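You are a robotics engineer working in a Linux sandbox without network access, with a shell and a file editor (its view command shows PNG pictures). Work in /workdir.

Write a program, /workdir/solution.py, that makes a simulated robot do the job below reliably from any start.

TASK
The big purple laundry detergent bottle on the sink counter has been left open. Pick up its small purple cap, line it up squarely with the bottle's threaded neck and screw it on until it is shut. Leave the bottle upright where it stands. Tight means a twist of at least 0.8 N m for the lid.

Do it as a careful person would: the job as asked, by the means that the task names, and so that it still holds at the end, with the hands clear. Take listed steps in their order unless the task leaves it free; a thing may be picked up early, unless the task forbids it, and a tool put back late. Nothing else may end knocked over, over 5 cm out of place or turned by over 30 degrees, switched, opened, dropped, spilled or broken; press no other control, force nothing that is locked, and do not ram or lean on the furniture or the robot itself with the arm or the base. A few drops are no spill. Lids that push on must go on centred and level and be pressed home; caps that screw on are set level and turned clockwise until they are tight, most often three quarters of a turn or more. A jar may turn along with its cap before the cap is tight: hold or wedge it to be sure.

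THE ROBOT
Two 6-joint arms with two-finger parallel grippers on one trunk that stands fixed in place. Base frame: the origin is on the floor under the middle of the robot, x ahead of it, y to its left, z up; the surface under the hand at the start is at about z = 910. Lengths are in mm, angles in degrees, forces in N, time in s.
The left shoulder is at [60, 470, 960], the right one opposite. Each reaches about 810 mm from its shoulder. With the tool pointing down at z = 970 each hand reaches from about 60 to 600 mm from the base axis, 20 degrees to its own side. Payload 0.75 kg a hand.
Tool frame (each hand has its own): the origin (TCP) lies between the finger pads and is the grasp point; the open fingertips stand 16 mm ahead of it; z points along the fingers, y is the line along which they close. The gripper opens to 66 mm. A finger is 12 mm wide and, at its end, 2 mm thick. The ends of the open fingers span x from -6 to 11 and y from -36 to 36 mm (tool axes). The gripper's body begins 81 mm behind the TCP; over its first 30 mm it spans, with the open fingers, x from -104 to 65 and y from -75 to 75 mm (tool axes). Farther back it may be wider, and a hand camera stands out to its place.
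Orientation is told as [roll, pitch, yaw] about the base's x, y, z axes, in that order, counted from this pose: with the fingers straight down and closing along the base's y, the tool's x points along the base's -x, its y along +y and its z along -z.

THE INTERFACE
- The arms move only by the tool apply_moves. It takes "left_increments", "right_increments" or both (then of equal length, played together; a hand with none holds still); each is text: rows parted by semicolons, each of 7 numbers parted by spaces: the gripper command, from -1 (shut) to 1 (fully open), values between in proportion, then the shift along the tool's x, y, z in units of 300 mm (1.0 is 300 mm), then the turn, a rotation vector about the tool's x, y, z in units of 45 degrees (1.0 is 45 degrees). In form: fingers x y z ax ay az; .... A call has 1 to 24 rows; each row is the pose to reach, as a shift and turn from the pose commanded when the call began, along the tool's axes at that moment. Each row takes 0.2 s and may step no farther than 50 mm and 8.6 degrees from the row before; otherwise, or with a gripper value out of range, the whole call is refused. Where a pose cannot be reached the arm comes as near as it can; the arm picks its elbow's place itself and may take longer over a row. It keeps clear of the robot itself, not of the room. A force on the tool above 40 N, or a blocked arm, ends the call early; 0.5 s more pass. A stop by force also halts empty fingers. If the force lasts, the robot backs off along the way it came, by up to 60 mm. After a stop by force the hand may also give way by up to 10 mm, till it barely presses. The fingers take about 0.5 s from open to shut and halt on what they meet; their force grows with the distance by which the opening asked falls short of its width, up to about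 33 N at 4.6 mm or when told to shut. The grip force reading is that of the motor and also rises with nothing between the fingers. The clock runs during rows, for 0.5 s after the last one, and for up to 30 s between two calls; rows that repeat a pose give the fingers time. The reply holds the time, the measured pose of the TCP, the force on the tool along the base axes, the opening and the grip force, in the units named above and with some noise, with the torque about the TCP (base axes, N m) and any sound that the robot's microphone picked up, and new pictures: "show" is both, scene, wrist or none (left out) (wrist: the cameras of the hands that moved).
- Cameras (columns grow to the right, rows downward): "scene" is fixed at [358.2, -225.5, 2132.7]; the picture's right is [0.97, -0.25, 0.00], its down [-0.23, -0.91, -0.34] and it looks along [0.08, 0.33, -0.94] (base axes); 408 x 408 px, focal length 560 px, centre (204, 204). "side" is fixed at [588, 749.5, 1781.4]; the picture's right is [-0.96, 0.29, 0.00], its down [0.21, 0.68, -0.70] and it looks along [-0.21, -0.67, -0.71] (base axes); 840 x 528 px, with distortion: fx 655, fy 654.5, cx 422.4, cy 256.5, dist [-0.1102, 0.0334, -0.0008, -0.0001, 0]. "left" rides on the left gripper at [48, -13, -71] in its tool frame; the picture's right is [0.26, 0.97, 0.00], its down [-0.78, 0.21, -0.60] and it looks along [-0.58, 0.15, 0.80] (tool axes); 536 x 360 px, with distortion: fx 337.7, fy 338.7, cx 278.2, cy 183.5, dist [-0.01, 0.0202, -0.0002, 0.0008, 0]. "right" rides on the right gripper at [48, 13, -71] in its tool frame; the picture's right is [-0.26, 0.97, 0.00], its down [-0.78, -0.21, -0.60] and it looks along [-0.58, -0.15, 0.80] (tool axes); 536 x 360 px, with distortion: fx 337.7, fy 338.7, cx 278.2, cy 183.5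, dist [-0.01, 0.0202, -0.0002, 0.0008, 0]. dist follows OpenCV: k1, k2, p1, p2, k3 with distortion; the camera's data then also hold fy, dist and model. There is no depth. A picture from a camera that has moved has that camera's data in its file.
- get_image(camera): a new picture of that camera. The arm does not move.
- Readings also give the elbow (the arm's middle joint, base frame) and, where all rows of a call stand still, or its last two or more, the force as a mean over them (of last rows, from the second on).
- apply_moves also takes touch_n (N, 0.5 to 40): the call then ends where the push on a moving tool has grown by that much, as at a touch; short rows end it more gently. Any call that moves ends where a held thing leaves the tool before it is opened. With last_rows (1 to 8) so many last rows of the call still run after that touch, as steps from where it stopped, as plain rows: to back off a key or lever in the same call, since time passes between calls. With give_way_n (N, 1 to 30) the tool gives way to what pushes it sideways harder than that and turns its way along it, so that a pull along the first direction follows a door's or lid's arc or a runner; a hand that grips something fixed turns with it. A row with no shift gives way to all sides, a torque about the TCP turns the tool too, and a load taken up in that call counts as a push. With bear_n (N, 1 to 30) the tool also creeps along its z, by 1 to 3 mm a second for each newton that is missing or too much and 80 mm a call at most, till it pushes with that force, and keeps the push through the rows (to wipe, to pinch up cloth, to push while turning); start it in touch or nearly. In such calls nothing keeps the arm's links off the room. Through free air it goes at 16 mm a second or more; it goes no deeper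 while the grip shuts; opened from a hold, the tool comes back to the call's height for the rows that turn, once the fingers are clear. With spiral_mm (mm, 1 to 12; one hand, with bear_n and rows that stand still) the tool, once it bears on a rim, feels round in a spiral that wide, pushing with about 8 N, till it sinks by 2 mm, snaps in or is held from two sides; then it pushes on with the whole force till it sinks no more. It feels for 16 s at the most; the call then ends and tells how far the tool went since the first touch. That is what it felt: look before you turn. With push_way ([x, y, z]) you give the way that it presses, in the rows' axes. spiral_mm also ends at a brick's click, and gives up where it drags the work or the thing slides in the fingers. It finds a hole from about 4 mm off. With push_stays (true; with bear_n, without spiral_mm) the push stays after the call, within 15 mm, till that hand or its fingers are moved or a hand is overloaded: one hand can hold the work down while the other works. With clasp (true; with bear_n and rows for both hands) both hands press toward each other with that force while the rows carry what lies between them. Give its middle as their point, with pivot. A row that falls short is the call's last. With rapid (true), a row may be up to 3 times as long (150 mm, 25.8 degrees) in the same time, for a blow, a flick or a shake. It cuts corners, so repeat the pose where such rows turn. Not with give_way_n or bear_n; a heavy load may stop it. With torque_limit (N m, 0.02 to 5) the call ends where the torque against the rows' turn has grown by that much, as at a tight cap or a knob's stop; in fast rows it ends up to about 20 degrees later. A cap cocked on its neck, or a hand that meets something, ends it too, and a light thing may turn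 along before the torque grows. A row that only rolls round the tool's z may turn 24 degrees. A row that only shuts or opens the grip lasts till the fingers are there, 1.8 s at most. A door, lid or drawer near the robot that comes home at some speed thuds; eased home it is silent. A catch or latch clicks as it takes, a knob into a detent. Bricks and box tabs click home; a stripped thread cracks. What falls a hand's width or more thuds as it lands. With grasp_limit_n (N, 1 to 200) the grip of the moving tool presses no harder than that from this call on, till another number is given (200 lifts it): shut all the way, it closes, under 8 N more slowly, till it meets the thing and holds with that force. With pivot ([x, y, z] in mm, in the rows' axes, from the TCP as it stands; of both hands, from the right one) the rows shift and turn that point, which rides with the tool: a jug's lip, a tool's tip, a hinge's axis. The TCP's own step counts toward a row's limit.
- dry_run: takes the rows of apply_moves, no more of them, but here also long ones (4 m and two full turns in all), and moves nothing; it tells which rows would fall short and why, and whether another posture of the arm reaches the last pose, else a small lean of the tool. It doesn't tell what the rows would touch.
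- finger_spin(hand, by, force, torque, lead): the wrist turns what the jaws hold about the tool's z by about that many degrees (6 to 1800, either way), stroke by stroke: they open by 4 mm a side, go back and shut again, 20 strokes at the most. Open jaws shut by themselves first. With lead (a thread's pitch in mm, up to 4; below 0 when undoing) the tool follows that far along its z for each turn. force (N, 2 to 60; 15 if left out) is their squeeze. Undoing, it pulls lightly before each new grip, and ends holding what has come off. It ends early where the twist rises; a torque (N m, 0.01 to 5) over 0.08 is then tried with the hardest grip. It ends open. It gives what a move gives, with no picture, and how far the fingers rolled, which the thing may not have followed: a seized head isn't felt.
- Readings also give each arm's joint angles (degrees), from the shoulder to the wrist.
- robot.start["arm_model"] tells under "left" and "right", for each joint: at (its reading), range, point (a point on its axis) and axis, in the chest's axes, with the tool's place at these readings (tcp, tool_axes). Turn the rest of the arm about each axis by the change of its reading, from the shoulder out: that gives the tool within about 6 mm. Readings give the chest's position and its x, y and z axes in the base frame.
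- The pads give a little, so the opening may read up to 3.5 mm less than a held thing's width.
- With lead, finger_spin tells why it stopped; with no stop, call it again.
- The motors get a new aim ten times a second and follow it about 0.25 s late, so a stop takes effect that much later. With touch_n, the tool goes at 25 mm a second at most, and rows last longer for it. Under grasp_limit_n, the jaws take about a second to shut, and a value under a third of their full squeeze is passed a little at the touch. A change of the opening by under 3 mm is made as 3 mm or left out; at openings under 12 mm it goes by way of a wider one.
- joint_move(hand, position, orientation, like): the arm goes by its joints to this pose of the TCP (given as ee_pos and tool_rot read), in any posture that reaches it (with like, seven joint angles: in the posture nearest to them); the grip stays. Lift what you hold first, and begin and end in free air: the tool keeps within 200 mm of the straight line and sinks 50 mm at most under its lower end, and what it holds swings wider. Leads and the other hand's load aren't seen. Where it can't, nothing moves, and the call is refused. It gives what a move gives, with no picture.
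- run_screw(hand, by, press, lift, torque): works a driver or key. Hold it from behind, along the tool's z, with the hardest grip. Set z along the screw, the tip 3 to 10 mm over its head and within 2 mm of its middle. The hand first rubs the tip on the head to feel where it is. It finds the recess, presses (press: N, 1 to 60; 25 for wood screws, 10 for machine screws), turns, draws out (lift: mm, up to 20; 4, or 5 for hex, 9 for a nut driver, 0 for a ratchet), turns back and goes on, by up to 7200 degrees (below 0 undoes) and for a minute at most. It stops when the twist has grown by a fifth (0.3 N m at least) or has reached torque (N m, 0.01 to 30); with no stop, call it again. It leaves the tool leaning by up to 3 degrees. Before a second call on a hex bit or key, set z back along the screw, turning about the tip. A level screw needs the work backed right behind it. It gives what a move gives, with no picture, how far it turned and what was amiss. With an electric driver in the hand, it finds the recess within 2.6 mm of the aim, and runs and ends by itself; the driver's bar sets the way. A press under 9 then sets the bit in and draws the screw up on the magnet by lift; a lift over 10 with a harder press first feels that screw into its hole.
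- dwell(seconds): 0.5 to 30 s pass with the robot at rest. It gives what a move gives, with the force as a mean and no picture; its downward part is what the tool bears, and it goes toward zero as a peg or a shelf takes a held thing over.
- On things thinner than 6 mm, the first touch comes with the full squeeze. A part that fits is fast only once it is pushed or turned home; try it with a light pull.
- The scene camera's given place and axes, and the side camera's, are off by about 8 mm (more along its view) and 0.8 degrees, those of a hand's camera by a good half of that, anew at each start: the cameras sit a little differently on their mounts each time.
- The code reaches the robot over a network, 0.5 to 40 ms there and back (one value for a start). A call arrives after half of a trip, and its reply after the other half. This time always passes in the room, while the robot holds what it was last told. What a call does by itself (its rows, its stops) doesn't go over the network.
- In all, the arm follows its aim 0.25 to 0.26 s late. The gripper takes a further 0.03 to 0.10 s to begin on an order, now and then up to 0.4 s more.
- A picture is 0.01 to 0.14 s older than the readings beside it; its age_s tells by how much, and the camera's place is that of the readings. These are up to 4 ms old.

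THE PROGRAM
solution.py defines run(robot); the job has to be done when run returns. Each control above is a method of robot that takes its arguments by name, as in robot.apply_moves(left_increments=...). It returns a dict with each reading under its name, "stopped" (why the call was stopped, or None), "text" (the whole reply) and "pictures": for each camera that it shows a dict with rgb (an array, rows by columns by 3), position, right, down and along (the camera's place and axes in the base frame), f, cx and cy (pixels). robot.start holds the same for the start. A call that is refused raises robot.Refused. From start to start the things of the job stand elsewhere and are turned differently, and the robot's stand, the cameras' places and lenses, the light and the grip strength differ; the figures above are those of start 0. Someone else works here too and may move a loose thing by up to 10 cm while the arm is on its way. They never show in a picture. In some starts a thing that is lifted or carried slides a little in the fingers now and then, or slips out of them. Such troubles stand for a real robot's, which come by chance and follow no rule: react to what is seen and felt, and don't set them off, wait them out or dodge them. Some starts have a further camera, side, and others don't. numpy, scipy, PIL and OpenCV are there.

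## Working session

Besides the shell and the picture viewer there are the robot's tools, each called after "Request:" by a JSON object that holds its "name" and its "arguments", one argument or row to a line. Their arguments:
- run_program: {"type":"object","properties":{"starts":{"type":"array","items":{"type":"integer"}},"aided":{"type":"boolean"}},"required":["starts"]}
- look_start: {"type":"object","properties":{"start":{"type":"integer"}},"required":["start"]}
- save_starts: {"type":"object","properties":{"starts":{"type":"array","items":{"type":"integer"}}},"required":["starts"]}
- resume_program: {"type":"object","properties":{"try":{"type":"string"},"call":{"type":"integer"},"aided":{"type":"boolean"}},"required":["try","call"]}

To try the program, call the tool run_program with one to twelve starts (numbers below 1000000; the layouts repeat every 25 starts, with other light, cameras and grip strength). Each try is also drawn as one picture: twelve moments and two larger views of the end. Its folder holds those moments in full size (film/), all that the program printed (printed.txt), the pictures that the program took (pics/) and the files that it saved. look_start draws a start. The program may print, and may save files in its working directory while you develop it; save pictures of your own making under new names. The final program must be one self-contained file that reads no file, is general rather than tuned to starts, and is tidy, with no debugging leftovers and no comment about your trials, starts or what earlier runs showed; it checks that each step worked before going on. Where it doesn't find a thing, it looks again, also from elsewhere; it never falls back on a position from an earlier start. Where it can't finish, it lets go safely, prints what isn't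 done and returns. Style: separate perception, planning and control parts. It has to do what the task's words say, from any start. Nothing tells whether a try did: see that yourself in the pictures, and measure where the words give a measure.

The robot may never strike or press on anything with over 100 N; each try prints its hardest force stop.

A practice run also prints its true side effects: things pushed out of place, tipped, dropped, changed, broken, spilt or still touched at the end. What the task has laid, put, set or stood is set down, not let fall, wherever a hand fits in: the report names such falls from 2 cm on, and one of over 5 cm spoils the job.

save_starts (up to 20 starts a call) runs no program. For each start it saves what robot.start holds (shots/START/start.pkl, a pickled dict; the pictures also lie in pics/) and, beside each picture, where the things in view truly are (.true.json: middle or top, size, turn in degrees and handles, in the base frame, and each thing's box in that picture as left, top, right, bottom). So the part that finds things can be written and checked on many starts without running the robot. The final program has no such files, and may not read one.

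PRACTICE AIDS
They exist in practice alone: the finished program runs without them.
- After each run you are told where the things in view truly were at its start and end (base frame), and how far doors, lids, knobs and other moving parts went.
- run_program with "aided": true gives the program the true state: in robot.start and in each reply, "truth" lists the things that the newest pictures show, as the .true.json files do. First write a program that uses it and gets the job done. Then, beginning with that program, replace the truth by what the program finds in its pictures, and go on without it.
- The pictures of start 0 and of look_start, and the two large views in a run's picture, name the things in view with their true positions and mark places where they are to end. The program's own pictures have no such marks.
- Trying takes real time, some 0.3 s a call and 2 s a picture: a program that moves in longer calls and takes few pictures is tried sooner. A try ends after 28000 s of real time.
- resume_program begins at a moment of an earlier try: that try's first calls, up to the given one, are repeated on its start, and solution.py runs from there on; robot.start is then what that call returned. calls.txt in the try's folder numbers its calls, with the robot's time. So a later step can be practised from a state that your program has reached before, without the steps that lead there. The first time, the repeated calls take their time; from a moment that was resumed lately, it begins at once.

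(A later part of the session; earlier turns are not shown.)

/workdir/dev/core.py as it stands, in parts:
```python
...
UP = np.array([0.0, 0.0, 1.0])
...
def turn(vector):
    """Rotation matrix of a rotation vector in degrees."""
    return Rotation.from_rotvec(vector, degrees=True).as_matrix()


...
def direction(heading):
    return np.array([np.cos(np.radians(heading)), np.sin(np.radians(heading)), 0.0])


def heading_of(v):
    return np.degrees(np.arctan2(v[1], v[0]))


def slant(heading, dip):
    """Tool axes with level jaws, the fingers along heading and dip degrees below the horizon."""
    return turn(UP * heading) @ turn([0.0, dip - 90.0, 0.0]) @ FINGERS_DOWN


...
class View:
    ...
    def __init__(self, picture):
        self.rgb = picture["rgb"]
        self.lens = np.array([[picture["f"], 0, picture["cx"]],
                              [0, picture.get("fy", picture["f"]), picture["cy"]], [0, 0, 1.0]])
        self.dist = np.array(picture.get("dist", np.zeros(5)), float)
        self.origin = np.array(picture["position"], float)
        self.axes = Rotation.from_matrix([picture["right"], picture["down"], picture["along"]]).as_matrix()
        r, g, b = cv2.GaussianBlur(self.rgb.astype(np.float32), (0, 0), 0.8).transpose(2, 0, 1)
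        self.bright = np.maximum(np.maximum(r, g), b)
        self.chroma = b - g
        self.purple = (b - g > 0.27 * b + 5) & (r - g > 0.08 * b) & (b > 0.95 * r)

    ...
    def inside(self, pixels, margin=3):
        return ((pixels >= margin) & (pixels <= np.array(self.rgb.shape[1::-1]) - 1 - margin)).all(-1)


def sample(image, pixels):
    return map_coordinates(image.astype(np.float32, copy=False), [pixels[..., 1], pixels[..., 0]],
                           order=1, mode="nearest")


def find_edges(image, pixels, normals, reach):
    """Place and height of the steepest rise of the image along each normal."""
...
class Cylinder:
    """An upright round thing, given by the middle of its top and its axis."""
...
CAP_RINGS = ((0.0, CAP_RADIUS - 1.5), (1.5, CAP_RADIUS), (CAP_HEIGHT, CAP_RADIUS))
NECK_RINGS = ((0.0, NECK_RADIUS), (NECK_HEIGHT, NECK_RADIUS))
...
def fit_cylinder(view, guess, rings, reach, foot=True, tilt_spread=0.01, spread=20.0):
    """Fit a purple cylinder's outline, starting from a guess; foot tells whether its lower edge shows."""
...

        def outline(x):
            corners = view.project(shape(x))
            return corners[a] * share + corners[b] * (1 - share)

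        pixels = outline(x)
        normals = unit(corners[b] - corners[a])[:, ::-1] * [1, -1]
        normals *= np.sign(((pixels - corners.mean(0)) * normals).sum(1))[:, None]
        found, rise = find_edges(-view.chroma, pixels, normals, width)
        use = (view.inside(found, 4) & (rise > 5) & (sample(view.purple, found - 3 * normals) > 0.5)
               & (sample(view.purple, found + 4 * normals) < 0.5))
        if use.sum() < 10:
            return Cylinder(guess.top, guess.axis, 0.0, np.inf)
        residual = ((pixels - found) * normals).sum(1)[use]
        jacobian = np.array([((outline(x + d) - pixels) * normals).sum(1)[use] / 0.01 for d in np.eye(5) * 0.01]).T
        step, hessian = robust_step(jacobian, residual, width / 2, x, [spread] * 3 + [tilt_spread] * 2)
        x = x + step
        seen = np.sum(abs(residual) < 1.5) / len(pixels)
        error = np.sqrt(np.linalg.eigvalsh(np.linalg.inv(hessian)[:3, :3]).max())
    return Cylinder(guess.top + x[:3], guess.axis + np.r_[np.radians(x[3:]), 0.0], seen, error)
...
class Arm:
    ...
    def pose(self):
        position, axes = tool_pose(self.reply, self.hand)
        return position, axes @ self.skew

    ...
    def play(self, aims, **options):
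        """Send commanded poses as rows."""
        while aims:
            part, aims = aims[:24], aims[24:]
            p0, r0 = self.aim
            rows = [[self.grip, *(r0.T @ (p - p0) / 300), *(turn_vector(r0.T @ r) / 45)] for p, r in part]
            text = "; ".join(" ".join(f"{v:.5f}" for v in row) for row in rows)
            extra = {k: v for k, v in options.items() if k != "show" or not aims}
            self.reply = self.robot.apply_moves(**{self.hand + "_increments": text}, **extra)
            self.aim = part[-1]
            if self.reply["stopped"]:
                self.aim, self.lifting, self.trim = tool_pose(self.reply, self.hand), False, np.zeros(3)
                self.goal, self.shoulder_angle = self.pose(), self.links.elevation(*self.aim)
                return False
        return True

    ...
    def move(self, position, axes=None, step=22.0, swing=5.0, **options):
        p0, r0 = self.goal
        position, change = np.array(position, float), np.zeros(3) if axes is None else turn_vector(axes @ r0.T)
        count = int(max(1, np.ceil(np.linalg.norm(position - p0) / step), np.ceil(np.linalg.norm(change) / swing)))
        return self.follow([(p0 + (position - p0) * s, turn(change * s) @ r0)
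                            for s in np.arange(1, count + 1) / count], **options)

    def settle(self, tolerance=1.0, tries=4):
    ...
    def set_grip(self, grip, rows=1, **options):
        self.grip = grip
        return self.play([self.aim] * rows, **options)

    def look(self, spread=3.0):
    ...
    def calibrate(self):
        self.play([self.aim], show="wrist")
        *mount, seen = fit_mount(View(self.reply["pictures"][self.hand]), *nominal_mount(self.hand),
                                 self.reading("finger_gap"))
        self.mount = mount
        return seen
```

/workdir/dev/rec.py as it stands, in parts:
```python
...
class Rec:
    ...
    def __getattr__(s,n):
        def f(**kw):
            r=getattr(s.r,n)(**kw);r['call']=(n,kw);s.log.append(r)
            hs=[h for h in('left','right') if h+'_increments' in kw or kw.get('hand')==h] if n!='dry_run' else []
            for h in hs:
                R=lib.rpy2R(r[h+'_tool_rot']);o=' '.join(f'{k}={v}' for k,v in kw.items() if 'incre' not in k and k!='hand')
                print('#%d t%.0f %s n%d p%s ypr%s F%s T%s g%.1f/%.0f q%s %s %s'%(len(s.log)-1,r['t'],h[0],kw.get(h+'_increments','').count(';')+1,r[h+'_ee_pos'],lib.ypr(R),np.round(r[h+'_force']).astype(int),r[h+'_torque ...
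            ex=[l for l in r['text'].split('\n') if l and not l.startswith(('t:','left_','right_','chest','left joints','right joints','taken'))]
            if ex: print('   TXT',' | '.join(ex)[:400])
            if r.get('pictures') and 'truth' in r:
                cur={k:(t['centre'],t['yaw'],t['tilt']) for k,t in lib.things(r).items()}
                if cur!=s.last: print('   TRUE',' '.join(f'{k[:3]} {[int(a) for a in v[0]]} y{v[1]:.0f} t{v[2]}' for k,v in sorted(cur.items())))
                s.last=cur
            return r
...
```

View /workdir/dev/m0.png

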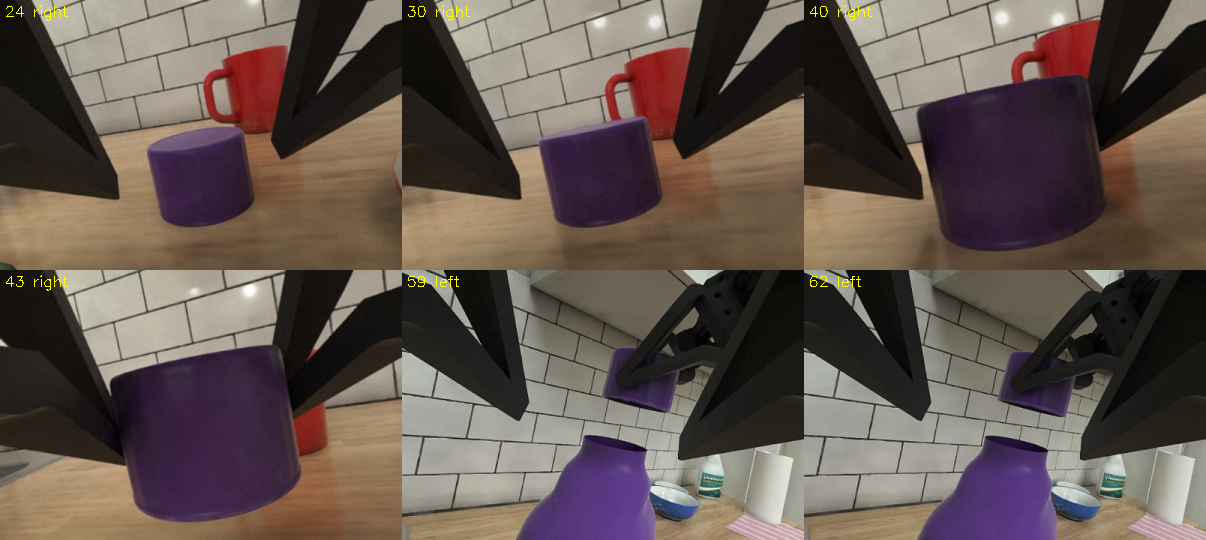

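```bash
cd /workdir
python3 - <<'E'
s=open('dev/core.py').read()
s=s.replace("self.chroma = b - g\n","self.foreign = g - 0.5 * b + 0.25 * r\n")
s=s.replace("self.purple = (b - g > 0.27 * b + 5) & (r - g > 0.08 * b) & (b > 0.95 * r)","self.purple = (b - g > 0.2 * b + 4) & (r - g > 0.06 * b) & (b > 0.85 * r)")
s=s.replace("""        found, rise = find_edges(-view.chroma, pixels, normals, width)
        use = (view.inside(found, 4) & (rise > 5) & (sample(view.purple, found - 3 * normals) > 0.5)
               & (sample(view.purple, found + 4 * normals) < 0.5))
""","""        found, rise = find_edges(view.foreign, pixels, normals, width)
        within = np.maximum(sample(view.purple, found - 3 * normals),
                            sample(view.purple, found - 0.013 * length.sum() * normals))
        use = view.inside(found, 4) & (rise > 12) & (within > 0.5) & (sample(view.purple, found + 4 * normals) < 0.5)
""")
s=s.replace("""            if self.reply["stopped"]:
""","""            if self.reply["stopped"] or "out of reach" in self.reply["text"]:
""")
open('dev/core.py','w').write(s)
s=open('dev/rec.py').read()
s=s.replace("'taken'))","'taken','stops so far','stopped in'))")
s=s.replace("if ex: print","ex=[l for l in ex if 'stops so far' not in l]\n            if ex: print")
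s+='''
def save(arms,**kw): pickle.dump(([{k:v for k,v in A.__dict__.items() if k not in('robot','reply')} for A in arms],kw),open('state.pkl','wb'))
def load(run,arms):
    d,kw=pickle.load(open(f'/workdir/runs/{run}/state.pkl','rb'))
    for A,x in zip(arms,d):A.__dict__.update(x)
    return kw
class FakeStart:
    def __init__(s,run): s.start=pickle.load(open(f'/workdir/runs/{run}/log.pkl','rb'))[0]
'''
open('dev/rec.py','w').write(s)
E
cat > dev/o.sh <<'E'
#!/bin/bash
# o.sh [run] : notes only + stops
d=${1:-$(ls -d /workdir/runs/* | tail -1)}; echo $d
grep -E "^[^#]|STOP" $d/out.txt | sed 's/ q\[[^]]*\]//; s/show=wrist/S/' | cut -c1-190
E
chmod +x dev/o.sh
cat > solution.py <<'E'
import sys,os
sys.path.insert(0,'/workdir/dev')
from core import *
import rec,lib,pickle
def fit(v,g,rings,r=30,**k): return fit_cylinder(v,fit_cylinder(v,g,rings,r,**k),rings,8,**k)
@rec.wrap
def run(robot):
    L=Arm(robot,'left');R=Arm(robot,'right')
    N=lambda:len(robot.log)-1
    T={t['name']:t for t in robot.start['truth']}
    b=np.array(T['laundry detergent']['centre']); n=np.array([b[0],b[1],1169.])
    c=np.array(T['dinner plate']['centre'])+[60,200,30]
    for A,y,yaw in((L,400,-15),(R,-400,15)):
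        A.move([400,y,1230],slant(yaw,35));print('cal',A.calibrate());A.look()
    hl=heading_of(n-L.links.shoulder);dip=25
    neck=Cylinder(n)
    for back,up,d in((150,20,35),(75,20,dip),(45,15,dip)):
        L.move(neck.top-direction(hl)*back+UP*up,slant(hl,d));L.settle();v=L.look()
        neck=fit(v,neck,NECK_RINGS,foot=False);print(N(),'neck',neck.top,neck.seen,L.doubt)
    L.move(neck.top-direction(hl)*200+UP*70)
    h=heading_of(c-R.links.shoulder);u=direction(h);cap=Cylinder(c)
    for back,up,d in((100,100,65),(45,25,50),(15,8,50)):
        R.move(cap.top-u*back+UP*up,slant(h,d));R.settle();v=R.look()
        cap=fit(v,cap,CAP_RINGS);print(N(),'cap',cap.top,cap.seen,R.doubt)
    R.move(cap.top-UP*5,slant(h,50),step=5);R.settle();v=R.look();cap=fit_cylinder(v,cap,CAP_RINGS,15);print(N(),'cap',cap.top-R.pose()[0],cap.seen)
    R.set_grip(-1)
    R.move(R.goal[0]+UP*60,step=10)
    H=np.array([380.,-40,1200]);hr=heading_of(H-R.links.shoulder);hh=heading_of(H-L.links.shoulder)
    R.move(H-[0,60,0],slant(hr,50));R.look();R.move(H,slant(hr,50));R.settle();v=R.look()
    cap=fit(v,Cylinder(R.pose()[0]+UP*5),CAP_RINGS,20,tilt_spread=5);print(N(),'held',cap.top-R.pose()[0],cap.axis*57.3,cap.seen,R.doubt)
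    u=direction(hh)
    for back in(110,55,20):
        L.move(cap.top-UP*26-u*back,slant(hh,dip));L.settle();v=L.look()
        cap=fit(v,cap,CAP_RINGS,tilt_spread=3);print(N(),'capL',cap.top,cap.axis*57.3,cap.seen,L.doubt)
    L.move(cap.top-UP*26,slant(hh,dip),step=5);L.settle();v=L.look();cap=fit_cylinder(v,cap,CAP_RINGS,15,tilt_spread=3);print(N(),'capL',cap.top-L.pose()[0],cap.axis*57.3,cap.seen)
    robot.get_image(camera='side');print(N(),'side')
    L.set_grip(-1);R.set_grip(1)
    R.move(R.goal[0]-R.goal[1][:,2]*30,step=8);R.move(R.goal[0]-direction(hr)*100)
    v=L.look();cap=fit(v,Cylinder(L.pose()[0]+UP*26),CAP_RINGS,20,tilt_spread=5);print(N(),'held',cap.top-L.pose()[0],cap.axis*57.3,cap.seen,L.doubt)
    L.move(neck.top-direction(hl)*80+UP*60,slant(hl,dip));L.look();L.move(neck.top+UP*50,slant(hl,dip));L.settle()
    v=L.look();cap=fit(v,Cylinder(L.pose()[0]+UP*26),CAP_RINGS,20,tilt_spread=5);off=cap.top-L.pose()[0];print(N(),'held',off,cap.axis*57.3,cap.seen,L.doubt)
    hn=heading_of(n-R.links.shoulder)
    R.move(R.links.shoulder*[1,1,0]+direction(hn)*min(650,np.linalg.norm((n-R.links.shoulder)[:2])-130)+UP*1195,slant(hn,28));v=R.look()
    nr=fit(v,Cylinder(n),NECK_RINGS,foot=False);cr=fit(v,Cylinder(nr.top+UP*76),CAP_RINGS,15,tilt_spread=5);print(N(),'R sees',nr.top,nr.seen,turn(-UP*hn)@(cr.top-nr.top),cr.axis*57.3,cr.seen)
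    rec.save((L,R),neck=neck,off=off,hl=hl,hn=hn,dip=dip,n=n);print(N(),'end',L.pose()[0]+off-neck.top)
E
```

```text
(no output)
```

Request:
{"name": "run_program", "arguments": {
  "starts": [0],
  "aided": true
}}

```text
start 0: the program ran to its end; ended at 112 s after 97 calls; force stops 0; side effects: detergent/cap is still touched; picture: runs/008_start0/film.png
truly, at the start (base frame, mm): laundry detergent middle [541.0, 192.0, 1051.0], turned -33.0 degrees; dish cloth middle [530.0, -640.0, 911.0], its own corners [[709.0, -767.0, 911.0], [660.0, -471.0, 911.0], [359.0, -515.0, 911.0], [411.0, -814.0, 911.0]], 100% lying open; dinner plate middle [510.0, -250.0, 920.0], turned 90.0 degrees
truly, at the end (base frame, mm): laundry detergent middle [541.0, 192.0, 1051.0], turned -33.0 degrees; lid middle [549.0, 187.0, 1220.0], turned 131.0 degrees; sponge middle [450.0, 20.0, 926.0]; dinner plate middle [510.0, -250.0, 920.0], turned 90.0 degrees; mug middle [758.0, -66.0, 958.0], turned 130.0 degrees; tap spout middle [789.0, 545.0, 1182.0], turned to 0.0 degrees (shut 0.0, open 60.0); candles drawer middle [846.0, 315.0, 1500.0], slid to 0.0 (shut 0.0, open 95.0)
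truly, parts that move: tap spout turns from 0 (shut) to 60 (open) degrees: 0 at the start, 0 to 0 on the way, 0 at the end; candles drawer slides from 0 (shut) to 95 (open) mm: 0 at the start, 0 to 0 on the way, 0 at the end
```

```bash
cd /workdir; dev/o.sh
```

```text
/workdir/runs/008_start0
   TRUE lau [541, 192, 1051] y-33 t0
cal 0.921875
cal 0.90625
   TRUE lau [541, 192, 1051] y-33 t0 lid [570, -50, 930] y90 t0
12 neck [ 540.9  199.  1157.7] 1.0 0.20421798403615068
17 neck [ 543.8  199.5 1157.1] 0.9333333333333333 0.19420984241519987
23 neck [ 544.6  198.9 1156.9] 0.8833333333333333 0.19894725437947638
30 cap [573.  -45.1 950.3] 0.9416666666666667 0.2924199686205852
35 cap [569.6 -44.4 953.7] 0.9666666666666667 0.3226061287095338
41 cap [569.1 -44.3 953.9] 0.575 0.40149790716600736
47 cap [-0.3 -0.2 -0.7] 0.43333333333333335
   TRUE lau [541, 192, 1051] y-33 t0 lid [381, -104, 1173] y105 t3
   TRUE lau [541, 192, 1051] y-33 t0 lid [380, -44, 1169] y105 t3
57 held [ 0.9 -1.3  5.9] [ 1.1 -0.  57.3] 0.24166666666666667 0.12311227162907737
   TRUE lau [541, 192, 1051] y-33 t0 lid [380, -44, 1170] y105 t3
63 capL [ 392.3  -44.7 1202.8] [-0.5 -4.  57.2] 0.21666666666666667 0.24101558381350768
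   TRUE lau [541, 192, 1051] y-33 t0 lid [380, -45, 1170] y105 t3
69 capL [ 389.9  -42.9 1202. ] [-0.8 -4.3 57.1] 0.20833333333333334 0.23025859706076093
   TRUE lau [541, 192, 1051] y-33 t0 lid [384, -49, 1176] y104 t4
75 capL [ 392.1  -44.6 1191.2] [-3.1 -3.2 57.1] 0.5833333333333334 0.22112806121305112
   TRUE lau [541, 192, 1051] y-33 t0 lid [394, -60, 1176] y103 t4
81 capL [  9.6 -10.3  23.8] [-3.9 -1.7 57.1] 0.45
82 side
   TRUE lau [541, 192, 1051] y-33 t0 lid [389, -63, 1176] y102 t2
87 held [  8.5 -10.5  26.8] [ 0.7  2.4 57.2] 0.7666666666666667 0.24318938894510214
   TRUE lau [541, 192, 1051] y-33 t0 lid [481, 223, 1227] y130 t2
   TRUE lau [541, 192, 1051] y-33 t0 lid [549, 187, 1218] y131 t2
95 held [13.8 -5.7 26.6] [ 1.4  1.7 57.3] 0.825 0.2308764169535545
   TRUE lau [541, 192, 1051] y-33 t0 lid [549, 187, 1220] y131 t2
97 R sees [ 533.1  189.2 1169.5] 0.9916666666666667 [ 19.1 -10.5  78.5] [ 0.9  3.3 57.2] 0.7333333333333333
97 end [13.6 -5.8 75.3]
```

```bash
cd /workdir && ls -la . dev runs && cat dev/core.py
```

```text
.:
total 36
drwxr-xr-x  7 agent agent 4096 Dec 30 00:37 .
drwxr-xr-x 22 root  root  4096 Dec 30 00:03 ..
drwxr-xr-x  3 agent agent 4096 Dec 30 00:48 dev
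drwxr-xr-x  2 agent agent 4096 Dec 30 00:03 pics
drwxr-xr-x 17 agent agent 4096 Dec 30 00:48 runs
drwxr-xr-x 42 agent agent 4096 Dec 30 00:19 shots
-rw-r--r--  1 agent agent 3212 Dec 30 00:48 solution.py
drwxr-xr-x  3 agent agent 4096 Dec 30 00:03 start0

dev:
total 6372
drwxr-xr-x 3 agent agent    4096 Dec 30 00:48 .
drwxr-xr-x 7 agent agent    4096 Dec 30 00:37 ..
drwxr-xr-x 2 agent agent    4096 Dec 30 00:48 __pycache__
-rw-r--r-- 1 agent agent   17141 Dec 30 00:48 core.py
-rw-r--r-- 1 agent agent    4375 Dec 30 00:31 fingerfit.py
-rw-r--r-- 1 agent agent    3429 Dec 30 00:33 fingerfit2.py
-rw-r--r-- 1 agent agent    5084 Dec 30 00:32 lib.py
-rw-r--r-- 1 agent agent     989 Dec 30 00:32 ls.py
-rw-r--r-- 1 agent agent  892148 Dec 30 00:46 m0.png
-rw-r--r-- 1 agent agent 5537181 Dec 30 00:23 m1.png
-rw-r--r-- 1 agent agent     699 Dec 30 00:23 mont.py
-rw-r--r-- 1 agent agent     452 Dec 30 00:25 mont2.py
-rwxr-xr-x 1 agent agent     185 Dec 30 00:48 o.sh
-rw-r--r-- 1 agent agent    2371 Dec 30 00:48 rec.py
-rw-r--r-- 1 agent agent     708 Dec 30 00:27 sheet.py
-rw-r--r-- 1 agent agent     653 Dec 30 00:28 t1.py
-rw-r--r-- 1 agent agent     984 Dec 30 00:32 t2.py
-rw-r--r-- 1 agent agent     561 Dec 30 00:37 t3.py
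-rw-r--r-- 1 agent agent    1246 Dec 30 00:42 t4.py

runs:
total 68
drwxr-xr-x 17 agent agent 4096 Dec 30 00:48 .
drwxr-xr-x  7 agent agent 4096 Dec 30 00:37 ..
drwxr-xr-x  4 agent agent 4096 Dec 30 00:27 003_start0
drwxr-xr-x  4 agent agent 4096 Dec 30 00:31 004_start1
drwxr-xr-x  4 agent agent 4096 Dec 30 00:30 004_start11
drwxr-xr-x  4 agent agent 4096 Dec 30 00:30 004_start12
drwxr-xr-x  4 agent agent 4096 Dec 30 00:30 004_start13
drwxr-xr-x  4 agent agent 4096 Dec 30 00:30 004_start18
drwxr-xr-x  4 agent agent 4096 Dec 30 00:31 004_start2
drwxr-xr-x  4 agent agent 4096 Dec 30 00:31 004_start3
drwxr-xr-x  4 agent agent 4096 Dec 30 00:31 004_start5
drwxr-xr-x  4 agent agent 4096 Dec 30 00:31 004_start8
drwxr-xr-x  4 agent agent 4096 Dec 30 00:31 004_start9
drwxr-xr-x  4 agent agent 4096 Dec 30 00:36 005_start12
drwxr-xr-x  4 agent agent 4096 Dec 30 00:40 006_start12
drwxr-xr-x  4 agent agent 4096 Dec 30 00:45 007_start11
drwxr-xr-x  4 agent agent 4096 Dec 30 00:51 008_start0
import cv2
import numpy as np
from scipy.ndimage import map_coordinates
from scipy.spatial.transform import Rotation

UP = np.array([0.0, 0.0, 1.0])
FINGERS_DOWN = np.diag([-1.0, 1.0, -1.0])
CAP_RADIUS, CAP_HEIGHT = 29.0, 40.0
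NECK_RADIUS, NECK_HEIGHT, BOTTLE_HEIGHT = 25.0, 7.0, 283.0


def unit(v):
    return v / np.linalg.norm(v, axis=-1, keepdims=True)


def turn(vector):
    """Rotation matrix of a rotation vector in degrees."""
    return Rotation.from_rotvec(vector, degrees=True).as_matrix()


def turn_vector(matrix):
    return Rotation.from_matrix(matrix).as_rotvec(degrees=True)


def direction(heading):
    return np.array([np.cos(np.radians(heading)), np.sin(np.radians(heading)), 0.0])


def heading_of(v):
    return np.degrees(np.arctan2(v[1], v[0]))


def slant(heading, dip):
    """Tool axes with level jaws, the fingers along heading and dip degrees below the horizon."""
    return turn(UP * heading) @ turn([0.0, dip - 90.0, 0.0]) @ FINGERS_DOWN


def circle(centre, axis, radius, count=72):
    a = unit(np.cross(axis, [1.0, 0.0, 0.0] if abs(axis[0]) < 0.9 else [0.0, 1.0, 0.0]))
    t = np.linspace(0, 2 * np.pi, count, endpoint=False)[:, None]
    return centre + radius * (np.cos(t) * a + np.sin(t) * np.cross(axis, a))


class View:
    """A picture with its lens, placed at origin; the rows of axes are right, down and along."""

    def __init__(self, picture):
        self.rgb = picture["rgb"]
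        self.lens = np.array([[picture["f"], 0, picture["cx"]],
                              [0, picture.get("fy", picture["f"]), picture["cy"]], [0, 0, 1.0]])
        self.dist = np.array(picture.get("dist", np.zeros(5)), float)
        self.origin = np.array(picture["position"], float)
        self.axes = Rotation.from_matrix([picture["right"], picture["down"], picture["along"]]).as_matrix()
        r, g, b = cv2.GaussianBlur(self.rgb.astype(np.float32), (0, 0), 0.8).transpose(2, 0, 1)
        self.bright = np.maximum(np.maximum(r, g), b)
        self.foreign = g - 0.5 * b + 0.25 * r
        self.purple = (b - g > 0.2 * b + 4) & (r - g > 0.06 * b) & (b > 0.85 * r)

    def project(self, points):
        c = (np.asarray(points) - self.origin) @ self.axes.T
        n = c[..., :2] / np.maximum(c[..., 2:], 1.0)
        x, y = n[..., 0], n[..., 1]
        k1, k2, p1, p2, k3 = self.dist
        s = np.minimum(x * x + y * y, 1.5)
        radial = 1 + s * (k1 + s * (k2 + s * k3))
        u = x * radial + 2 * p1 * x * y + p2 * (s + 2 * x * x)
        v = y * radial + p1 * (s + 2 * y * y) + 2 * p2 * x * y
        return np.stack([u, v], -1) * np.diag(self.lens)[:2] + self.lens[:2, 2]

    def rays(self, pixels):
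        n = cv2.undistortPoints(np.asarray(pixels, float).reshape(-1, 1, 2), self.lens, self.dist)[:, 0]
        return unit(np.c_[n, np.ones(len(n))] @ self.axes)

    def inside(self, pixels, margin=3):
        return ((pixels >= margin) & (pixels <= np.array(self.rgb.shape[1::-1]) - 1 - margin)).all(-1)


def sample(image, pixels):
    return map_coordinates(image.astype(np.float32, copy=False), [pixels[..., 1], pixels[..., 0]],
                           order=1, mode="nearest")


def find_edges(image, pixels, normals, reach):
    """Place and height of the steepest rise of the image along each normal."""
    steps = np.arange(-reach - 1, reach + 1.01, 0.5)
    values = sample(image, pixels[:, None] + steps[:, None] * normals[:, None])
    rise, steps = values[:, 4:] - values[:, :-4], steps[2:-2]
    peak = rise.max(1, keepdims=True)
    near = abs(steps - steps[rise.argmax(1)][:, None]) <= 3
    weight = np.clip(rise - 0.6 * peak, 0, None) * near + 1e-9
    return pixels + normals * ((weight * steps).sum(1) / weight.sum(1))[:, None], peak[:, 0]


def robust_step(jacobian, residual, scale, offset, spread):
    """Gauss-Newton step with soft outlier weights and a prior of the given spread."""
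    weight = 1 / (1 + (residual / scale) ** 2) ** 2
    prior = 1 / np.asarray(spread, float) ** 2
    hessian = jacobian.T @ (jacobian * weight[:, None]) + np.diag(prior)
    return -np.linalg.solve(hessian, jacobian.T @ (weight * residual) + prior * offset), hessian


def finger_outline(side, gap):
    """Points on the edges of one fingertip (tool frame), and a point a little further along each edge."""
    y = side * gap / 2
    low, high = np.array([7.0, y, 16.4]), np.array([-2.55, y, 16.35])
    edges = [(low, high, np.linspace(0.3, 0.7, 8)),
             (low + [0.6, side, 0], np.array([13.6, y + side * 14.4, -14.0]), np.linspace(0.1, 0.8, 12)),
             (high, np.array([-7.5, y, -14.0]), np.linspace(0.1, 0.8, 12))]
    return [np.vstack([a + (t[:, None] + d) * (b - a) for a, b, t in edges]) for d in (0.0, 0.01)]


def fit_mount(view, origin, axes, gap):
    """True place and axes of a hand camera in the tool frame, from the outlines of the open fingers."""
    outlines = [finger_outline(side, gap) for side in (-1, 1)]
    points, ahead = (np.vstack(part) for part in zip(*outlines))
    middles = np.c_[np.full(len(points), 3.0), np.sign(points[:, 1]) * gap / 2, np.zeros(len(points))]

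    def edges_at(x):
        view.origin, view.axes = origin + x[:3], axes @ turn(x[3:]).T
        pixels = view.project(points)
        normals = unit(view.project(ahead) - pixels)[:, ::-1] * [1, -1]
        return pixels, normals * np.sign(((pixels - view.project(middles)) * normals).sum(1))[:, None]

    soft = np.minimum(cv2.GaussianBlur(view.bright, (0, 0), 2), 130)
    normals = edges_at(np.zeros(6))[1]
    shifts = np.mgrid[-14:15:1.5, -12:13:1.5, -14:15:1.5].reshape(3, -1).T
    pixels = view.project(points - shifts[:, None])
    contrast = (sample(soft, pixels + 4 * normals) - sample(soft, pixels - 4 * normals)).mean(1)
    x = np.r_[shifts[contrast.argmax()], 0.0, 0.0, 0.0]
    for reach in (8, 8, 6, 4, 4, 3, 3):
        pixels, normals = edges_at(x)
        found, rise = find_edges(view.bright, pixels, normals, reach)
        residual = ((pixels - found) * normals).sum(1)
        jacobian = np.array([((edges_at(x + d)[0] - pixels) * normals).sum(1) / 0.01 for d in np.eye(6) * 0.01]).T
        use = (rise > 10) & view.inside(found)
        x = x + robust_step(jacobian[use], residual[use], reach / 2, x, [4] * 3 + [0.15] * 3)[0]
    edges_at(x)
    return view.origin, view.axes, np.mean(use & (abs(residual) < 1.5))


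def level_correction(view, spread):
    """Turn that brings the room's straight edges in the picture onto the base axes, and its uncertainty."""
    found = cv2.createLineSegmentDetector().detect(cv2.cvtColor(view.rgb, cv2.COLOR_RGB2GRAY))[0]
    ends = np.zeros((0, 2, 2)) if found is None else found.reshape(-1, 2, 2)
    near = cv2.dilate((view.purple | (cv2.medianBlur(view.rgb.max(2), 9) < 60)).astype(np.uint8), np.ones((7, 7)))
    length = np.linalg.norm(ends[:, 0] - ends[:, 1], axis=1)
    keep = (length > 14) & (sample(near, ends.mean(1)) < 0.5)
    if keep.sum() < 4:
        return np.eye(3), spread
    a, b, length = view.rays(ends[keep, 0]), view.rays(ends[keep, 1]), length[keep]
    planes, middles, rows = unit(np.cross(a, b)), unit(a + b), np.arange(len(a))
    trust = np.sqrt(np.minimum(length, 60) ** 1.5 / 300) / 0.5
    x = np.zeros(3)
    for scale in (6, 4, 3, 2, 1.5, 1, 1, 0.8, 0.8, 0.8):
        normals = planes @ turn(x).T
        lever = np.sqrt(np.clip(1 - (middles @ turn(x).T) ** 2, 0.05, 1))
        axis = abs(normals / lever).argmin(1)
        gain = trust / lever[rows, axis]
        step, hessian = robust_step(np.cross(normals, np.eye(3)[axis]) * gain[:, None],
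                                    np.degrees(normals[rows, axis]) * gain, scale * trust, x, [spread] * 3)
        x = x + step
    return turn(x), np.sqrt(np.linalg.eigvalsh(np.linalg.inv(hessian)).max())


class Cylinder:
    """An upright round thing, given by the middle of its top and its axis."""

    def __init__(self, top, axis=UP, seen=0.0, error=0.0):
        self.top, self.axis, self.seen, self.error = np.array(top, float), unit(np.array(axis, float)), seen, error

    @property
    def tilt(self):
        return np.degrees(np.arccos(min(1.0, self.axis[2])))


CAP_RINGS = ((0.0, CAP_RADIUS - 1.5), (1.5, CAP_RADIUS), (CAP_HEIGHT, CAP_RADIUS))
NECK_RINGS = ((0.0, NECK_RADIUS), (NECK_HEIGHT, NECK_RADIUS))


def ring_points(top, axis, rings):
    return np.vstack([circle(top - depth * axis, axis, radius) for depth, radius in rings])


def fit_cylinder(view, guess, rings, reach, foot=True, tilt_spread=0.01, spread=20.0):
    """Fit a purple cylinder's outline, starting from a guess; foot tells whether its lower edge shows."""
    def shape(x):
        return ring_points(guess.top + x[:3], unit(guess.axis + np.r_[np.radians(x[3:]), 0.0]), rings)

    x, seen, error = np.zeros(5), 0.0, np.inf
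    for width in np.geomspace(max(reach, 3), 3, 7).tolist() + [3, 3]:
        corners = view.project(shape(x))
        hull = cv2.convexHull(corners.astype(np.float32), returnPoints=False)[:, 0]
        a, b = hull, np.roll(hull, -1)
        if not foot:
            keep = np.minimum(a, b) < len(corners) - len(corners) // len(rings)
            a, b = a[keep], b[keep]
        length = np.linalg.norm(corners[b] - corners[a], axis=1)
        along = np.linspace(0, length.sum(), 122)[1:-1]
        edge = np.searchsorted(np.cumsum(length), along)
        share = ((np.cumsum(length)[edge] - along) / length[edge])[:, None]
        a, b = a[edge], b[edge]

        def outline(x):
            corners = view.project(shape(x))
            return corners[a] * share + corners[b] * (1 - share)

        pixels = outline(x)
        normals = unit(corners[b] - corners[a])[:, ::-1] * [1, -1]
        normals *= np.sign(((pixels - corners.mean(0)) * normals).sum(1))[:, None]
        found, rise = find_edges(view.foreign, pixels, normals, width)
        within = np.maximum(sample(view.purple, found - 3 * normals),
                            sample(view.purple, found - 0.013 * length.sum() * normals))
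        use = view.inside(found, 4) & (rise > 12) & (within > 0.5) & (sample(view.purple, found + 4 * normals) < 0.5)
        if use.sum() < 10:
            return Cylinder(guess.top, guess.axis, 0.0, np.inf)
        residual = ((pixels - found) * normals).sum(1)[use]
        jacobian = np.array([((outline(x + d) - pixels) * normals).sum(1)[use] / 0.01 for d in np.eye(5) * 0.01]).T
        step, hessian = robust_step(jacobian, residual, width / 2, x, [spread] * 3 + [tilt_spread] * 2)
        x = x + step
        seen = np.sum(abs(residual) < 1.5) / len(pixels)
        error = np.sqrt(np.linalg.eigvalsh(np.linalg.inv(hessian)[:3, :3]).max())
    return Cylinder(guess.top + x[:3], guess.axis + np.r_[np.radians(x[3:]), 0.0], seen, error)


def nominal_mount(hand):
    side = 1 if hand == "left" else -1
    along = unit(np.array([-0.577, 0.1525 * side, 0.8024]))
    down = unit(np.cross(along, [0.256 * side, 0.9667, 0.0]))
    return np.array([48.0, -13.0 * side, -71.0]), np.array([np.cross(down, along), down, along])


def tool_pose(reply, hand):
    axes = Rotation.from_euler("xyz", reply[hand + "_tool_rot"], degrees=True).as_matrix() @ FINGERS_DOWN
    return np.array(reply[hand + "_ee_pos"], float), axes


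class Linkage:
    """Shoulder place and link lengths of one arm."""

    def __init__(self, start, hand):
        model = start["arm_model"][hand]
        points = np.array(model["point"]) + start["chest position"]
        self.shoulder = points[1]
        self.upper = np.linalg.norm(points[3] - points[1])
        self.fore = np.linalg.norm(points[5] - points[3])
        self.hand = np.linalg.norm(np.array(model["tcp"]) + start["chest position"] - points[5])

    def wrist(self, position, axes):
        """The wrist's place, seen from the shoulder."""
        return position - self.hand * axes[:, 2] - self.shoulder

    def slack(self, position, axes):
        """How many millimetres the arm is short of being stretched."""
        return self.upper + self.fore - np.linalg.norm(self.wrist(position, axes))

    def elevation(self, position, axes):
        """The upper arm's angle over the horizon."""
        w = self.wrist(position, axes)
        d = np.linalg.norm(w)
        bend = np.clip((self.upper ** 2 + d * d - self.fore ** 2) / (2 * self.upper * d), -1, 1)
        return np.degrees(np.arcsin(w[2] / d) + np.arccos(bend))

    def raised(self, position, axes, per_mm):
        """The pose after lifting the shoulder by per_mm degrees for each millimetre that the wrist is out."""
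        lift = turn(np.cross(self.wrist(position, axes), UP) * per_mm)
        return self.shoulder + lift @ (position - self.shoulder), lift @ axes


class Arm:
    SHOULDER_LAG = 0.0045

    def __init__(self, robot, hand):
        self.robot, self.hand = robot, hand
        self.links = Linkage(robot.start, hand)
        self.mount = nominal_mount(hand)
        self.skew = np.eye(3)
        self.reply = robot.start
        self.aim = tool_pose(robot.start, hand)
        self.goal = self.aim
        self.trim = np.zeros(3)
        self.grip, self.lifting = 1.0, False
        self.shoulder_angle = self.links.elevation(*self.aim)

    def pose(self):
        position, axes = tool_pose(self.reply, self.hand)
        return position, axes @ self.skew

    def reading(self, name):
        return np.array(self.reply[f"{self.hand}_{name}"], float)

    def _aim_for(self, position, axes):
        position, axes = position + self.trim, axes @ self.skew.T
        angle = self.links.elevation(position, axes)
        if abs(angle - self.shoulder_angle) > 0.1:
            self.lifting, self.shoulder_angle = angle > self.shoulder_angle, angle
        return self.links.raised(position, axes, self.SHOULDER_LAG * self.lifting)

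    def play(self, aims, **options):
        """Send commanded poses as rows."""
        while aims:
            part, aims = aims[:24], aims[24:]
            p0, r0 = self.aim
            rows = [[self.grip, *(r0.T @ (p - p0) / 300), *(turn_vector(r0.T @ r) / 45)] for p, r in part]
            text = "; ".join(" ".join(f"{v:.5f}" for v in row) for row in rows)
            extra = {k: v for k, v in options.items() if k != "show" or not aims}
            self.reply = self.robot.apply_moves(**{self.hand + "_increments": text}, **extra)
            self.aim = part[-1]
            if self.reply["stopped"] or "out of reach" in self.reply["text"]:
                self.aim, self.lifting, self.trim = tool_pose(self.reply, self.hand), False, np.zeros(3)
                self.goal, self.shoulder_angle = self.pose(), self.links.elevation(*self.aim)
                return False
        return True

    def follow(self, poses, hold=1, **options):
        aims = [self._aim_for(*pose) for pose in poses]
        self.goal = poses[-1]
        return self.play(aims + aims[-1:] * hold, **options)

    def move(self, position, axes=None, step=22.0, swing=5.0, **options):
        p0, r0 = self.goal
        position, change = np.array(position, float), np.zeros(3) if axes is None else turn_vector(axes @ r0.T)
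        count = int(max(1, np.ceil(np.linalg.norm(position - p0) / step), np.ceil(np.linalg.norm(change) / swing)))
        return self.follow([(p0 + (position - p0) * s, turn(change * s) @ r0)
                            for s in np.arange(1, count + 1) / count], **options)

    def settle(self, tolerance=1.0, tries=4):
        for _ in range(tries):
            miss = self.goal[0] - self.pose()[0]
            if np.linalg.norm(miss) < tolerance:
                return True
            self.shoulder_angle = self.links.elevation(*tool_pose(self.reply, self.hand))
            was = self.lifting
            angle = self.links.elevation(self.goal[0], self.goal[1] @ self.skew.T)
            if abs(angle - self.shoulder_angle) > 0.1:
                self.lifting = angle > self.shoulder_angle
            if self.lifting == was:
                self.trim = self.trim + 0.7 * miss
            self.shoulder_angle = self.links.elevation(self.goal[0] + self.trim, self.goal[1] @ self.skew.T)
            if not self.follow([self.goal]):
                return False
        return np.linalg.norm(self.goal[0] - self.pose()[0]) < tolerance

    def set_grip(self, grip, rows=1, **options):
        self.grip = grip
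        return self.play([self.aim] * rows, **options)

    def look(self, spread=3.0):
        self.play([self.aim], show="wrist")
        view = View(self.reply["pictures"][self.hand])
        self._place(view)
        correction, self.doubt = level_correction(view, spread)
        self.skew = tool_pose(self.reply, self.hand)[1].T @ correction @ self.pose()[1]
        self.goal = self.goal[0], correction @ self.goal[1]
        self._place(view)
        return view

    def _place(self, view):
        position, axes = self.pose()
        view.origin, view.axes = position + axes @ self.mount[0], self.mount[1] @ axes.T

    def calibrate(self):
        self.play([self.aim], show="wrist")
        *mount, seen = fit_mount(View(self.reply["pictures"][self.hand]), *nominal_mount(self.hand),
                                 self.reading("finger_gap"))
        self.mount = mount
        return seen
```

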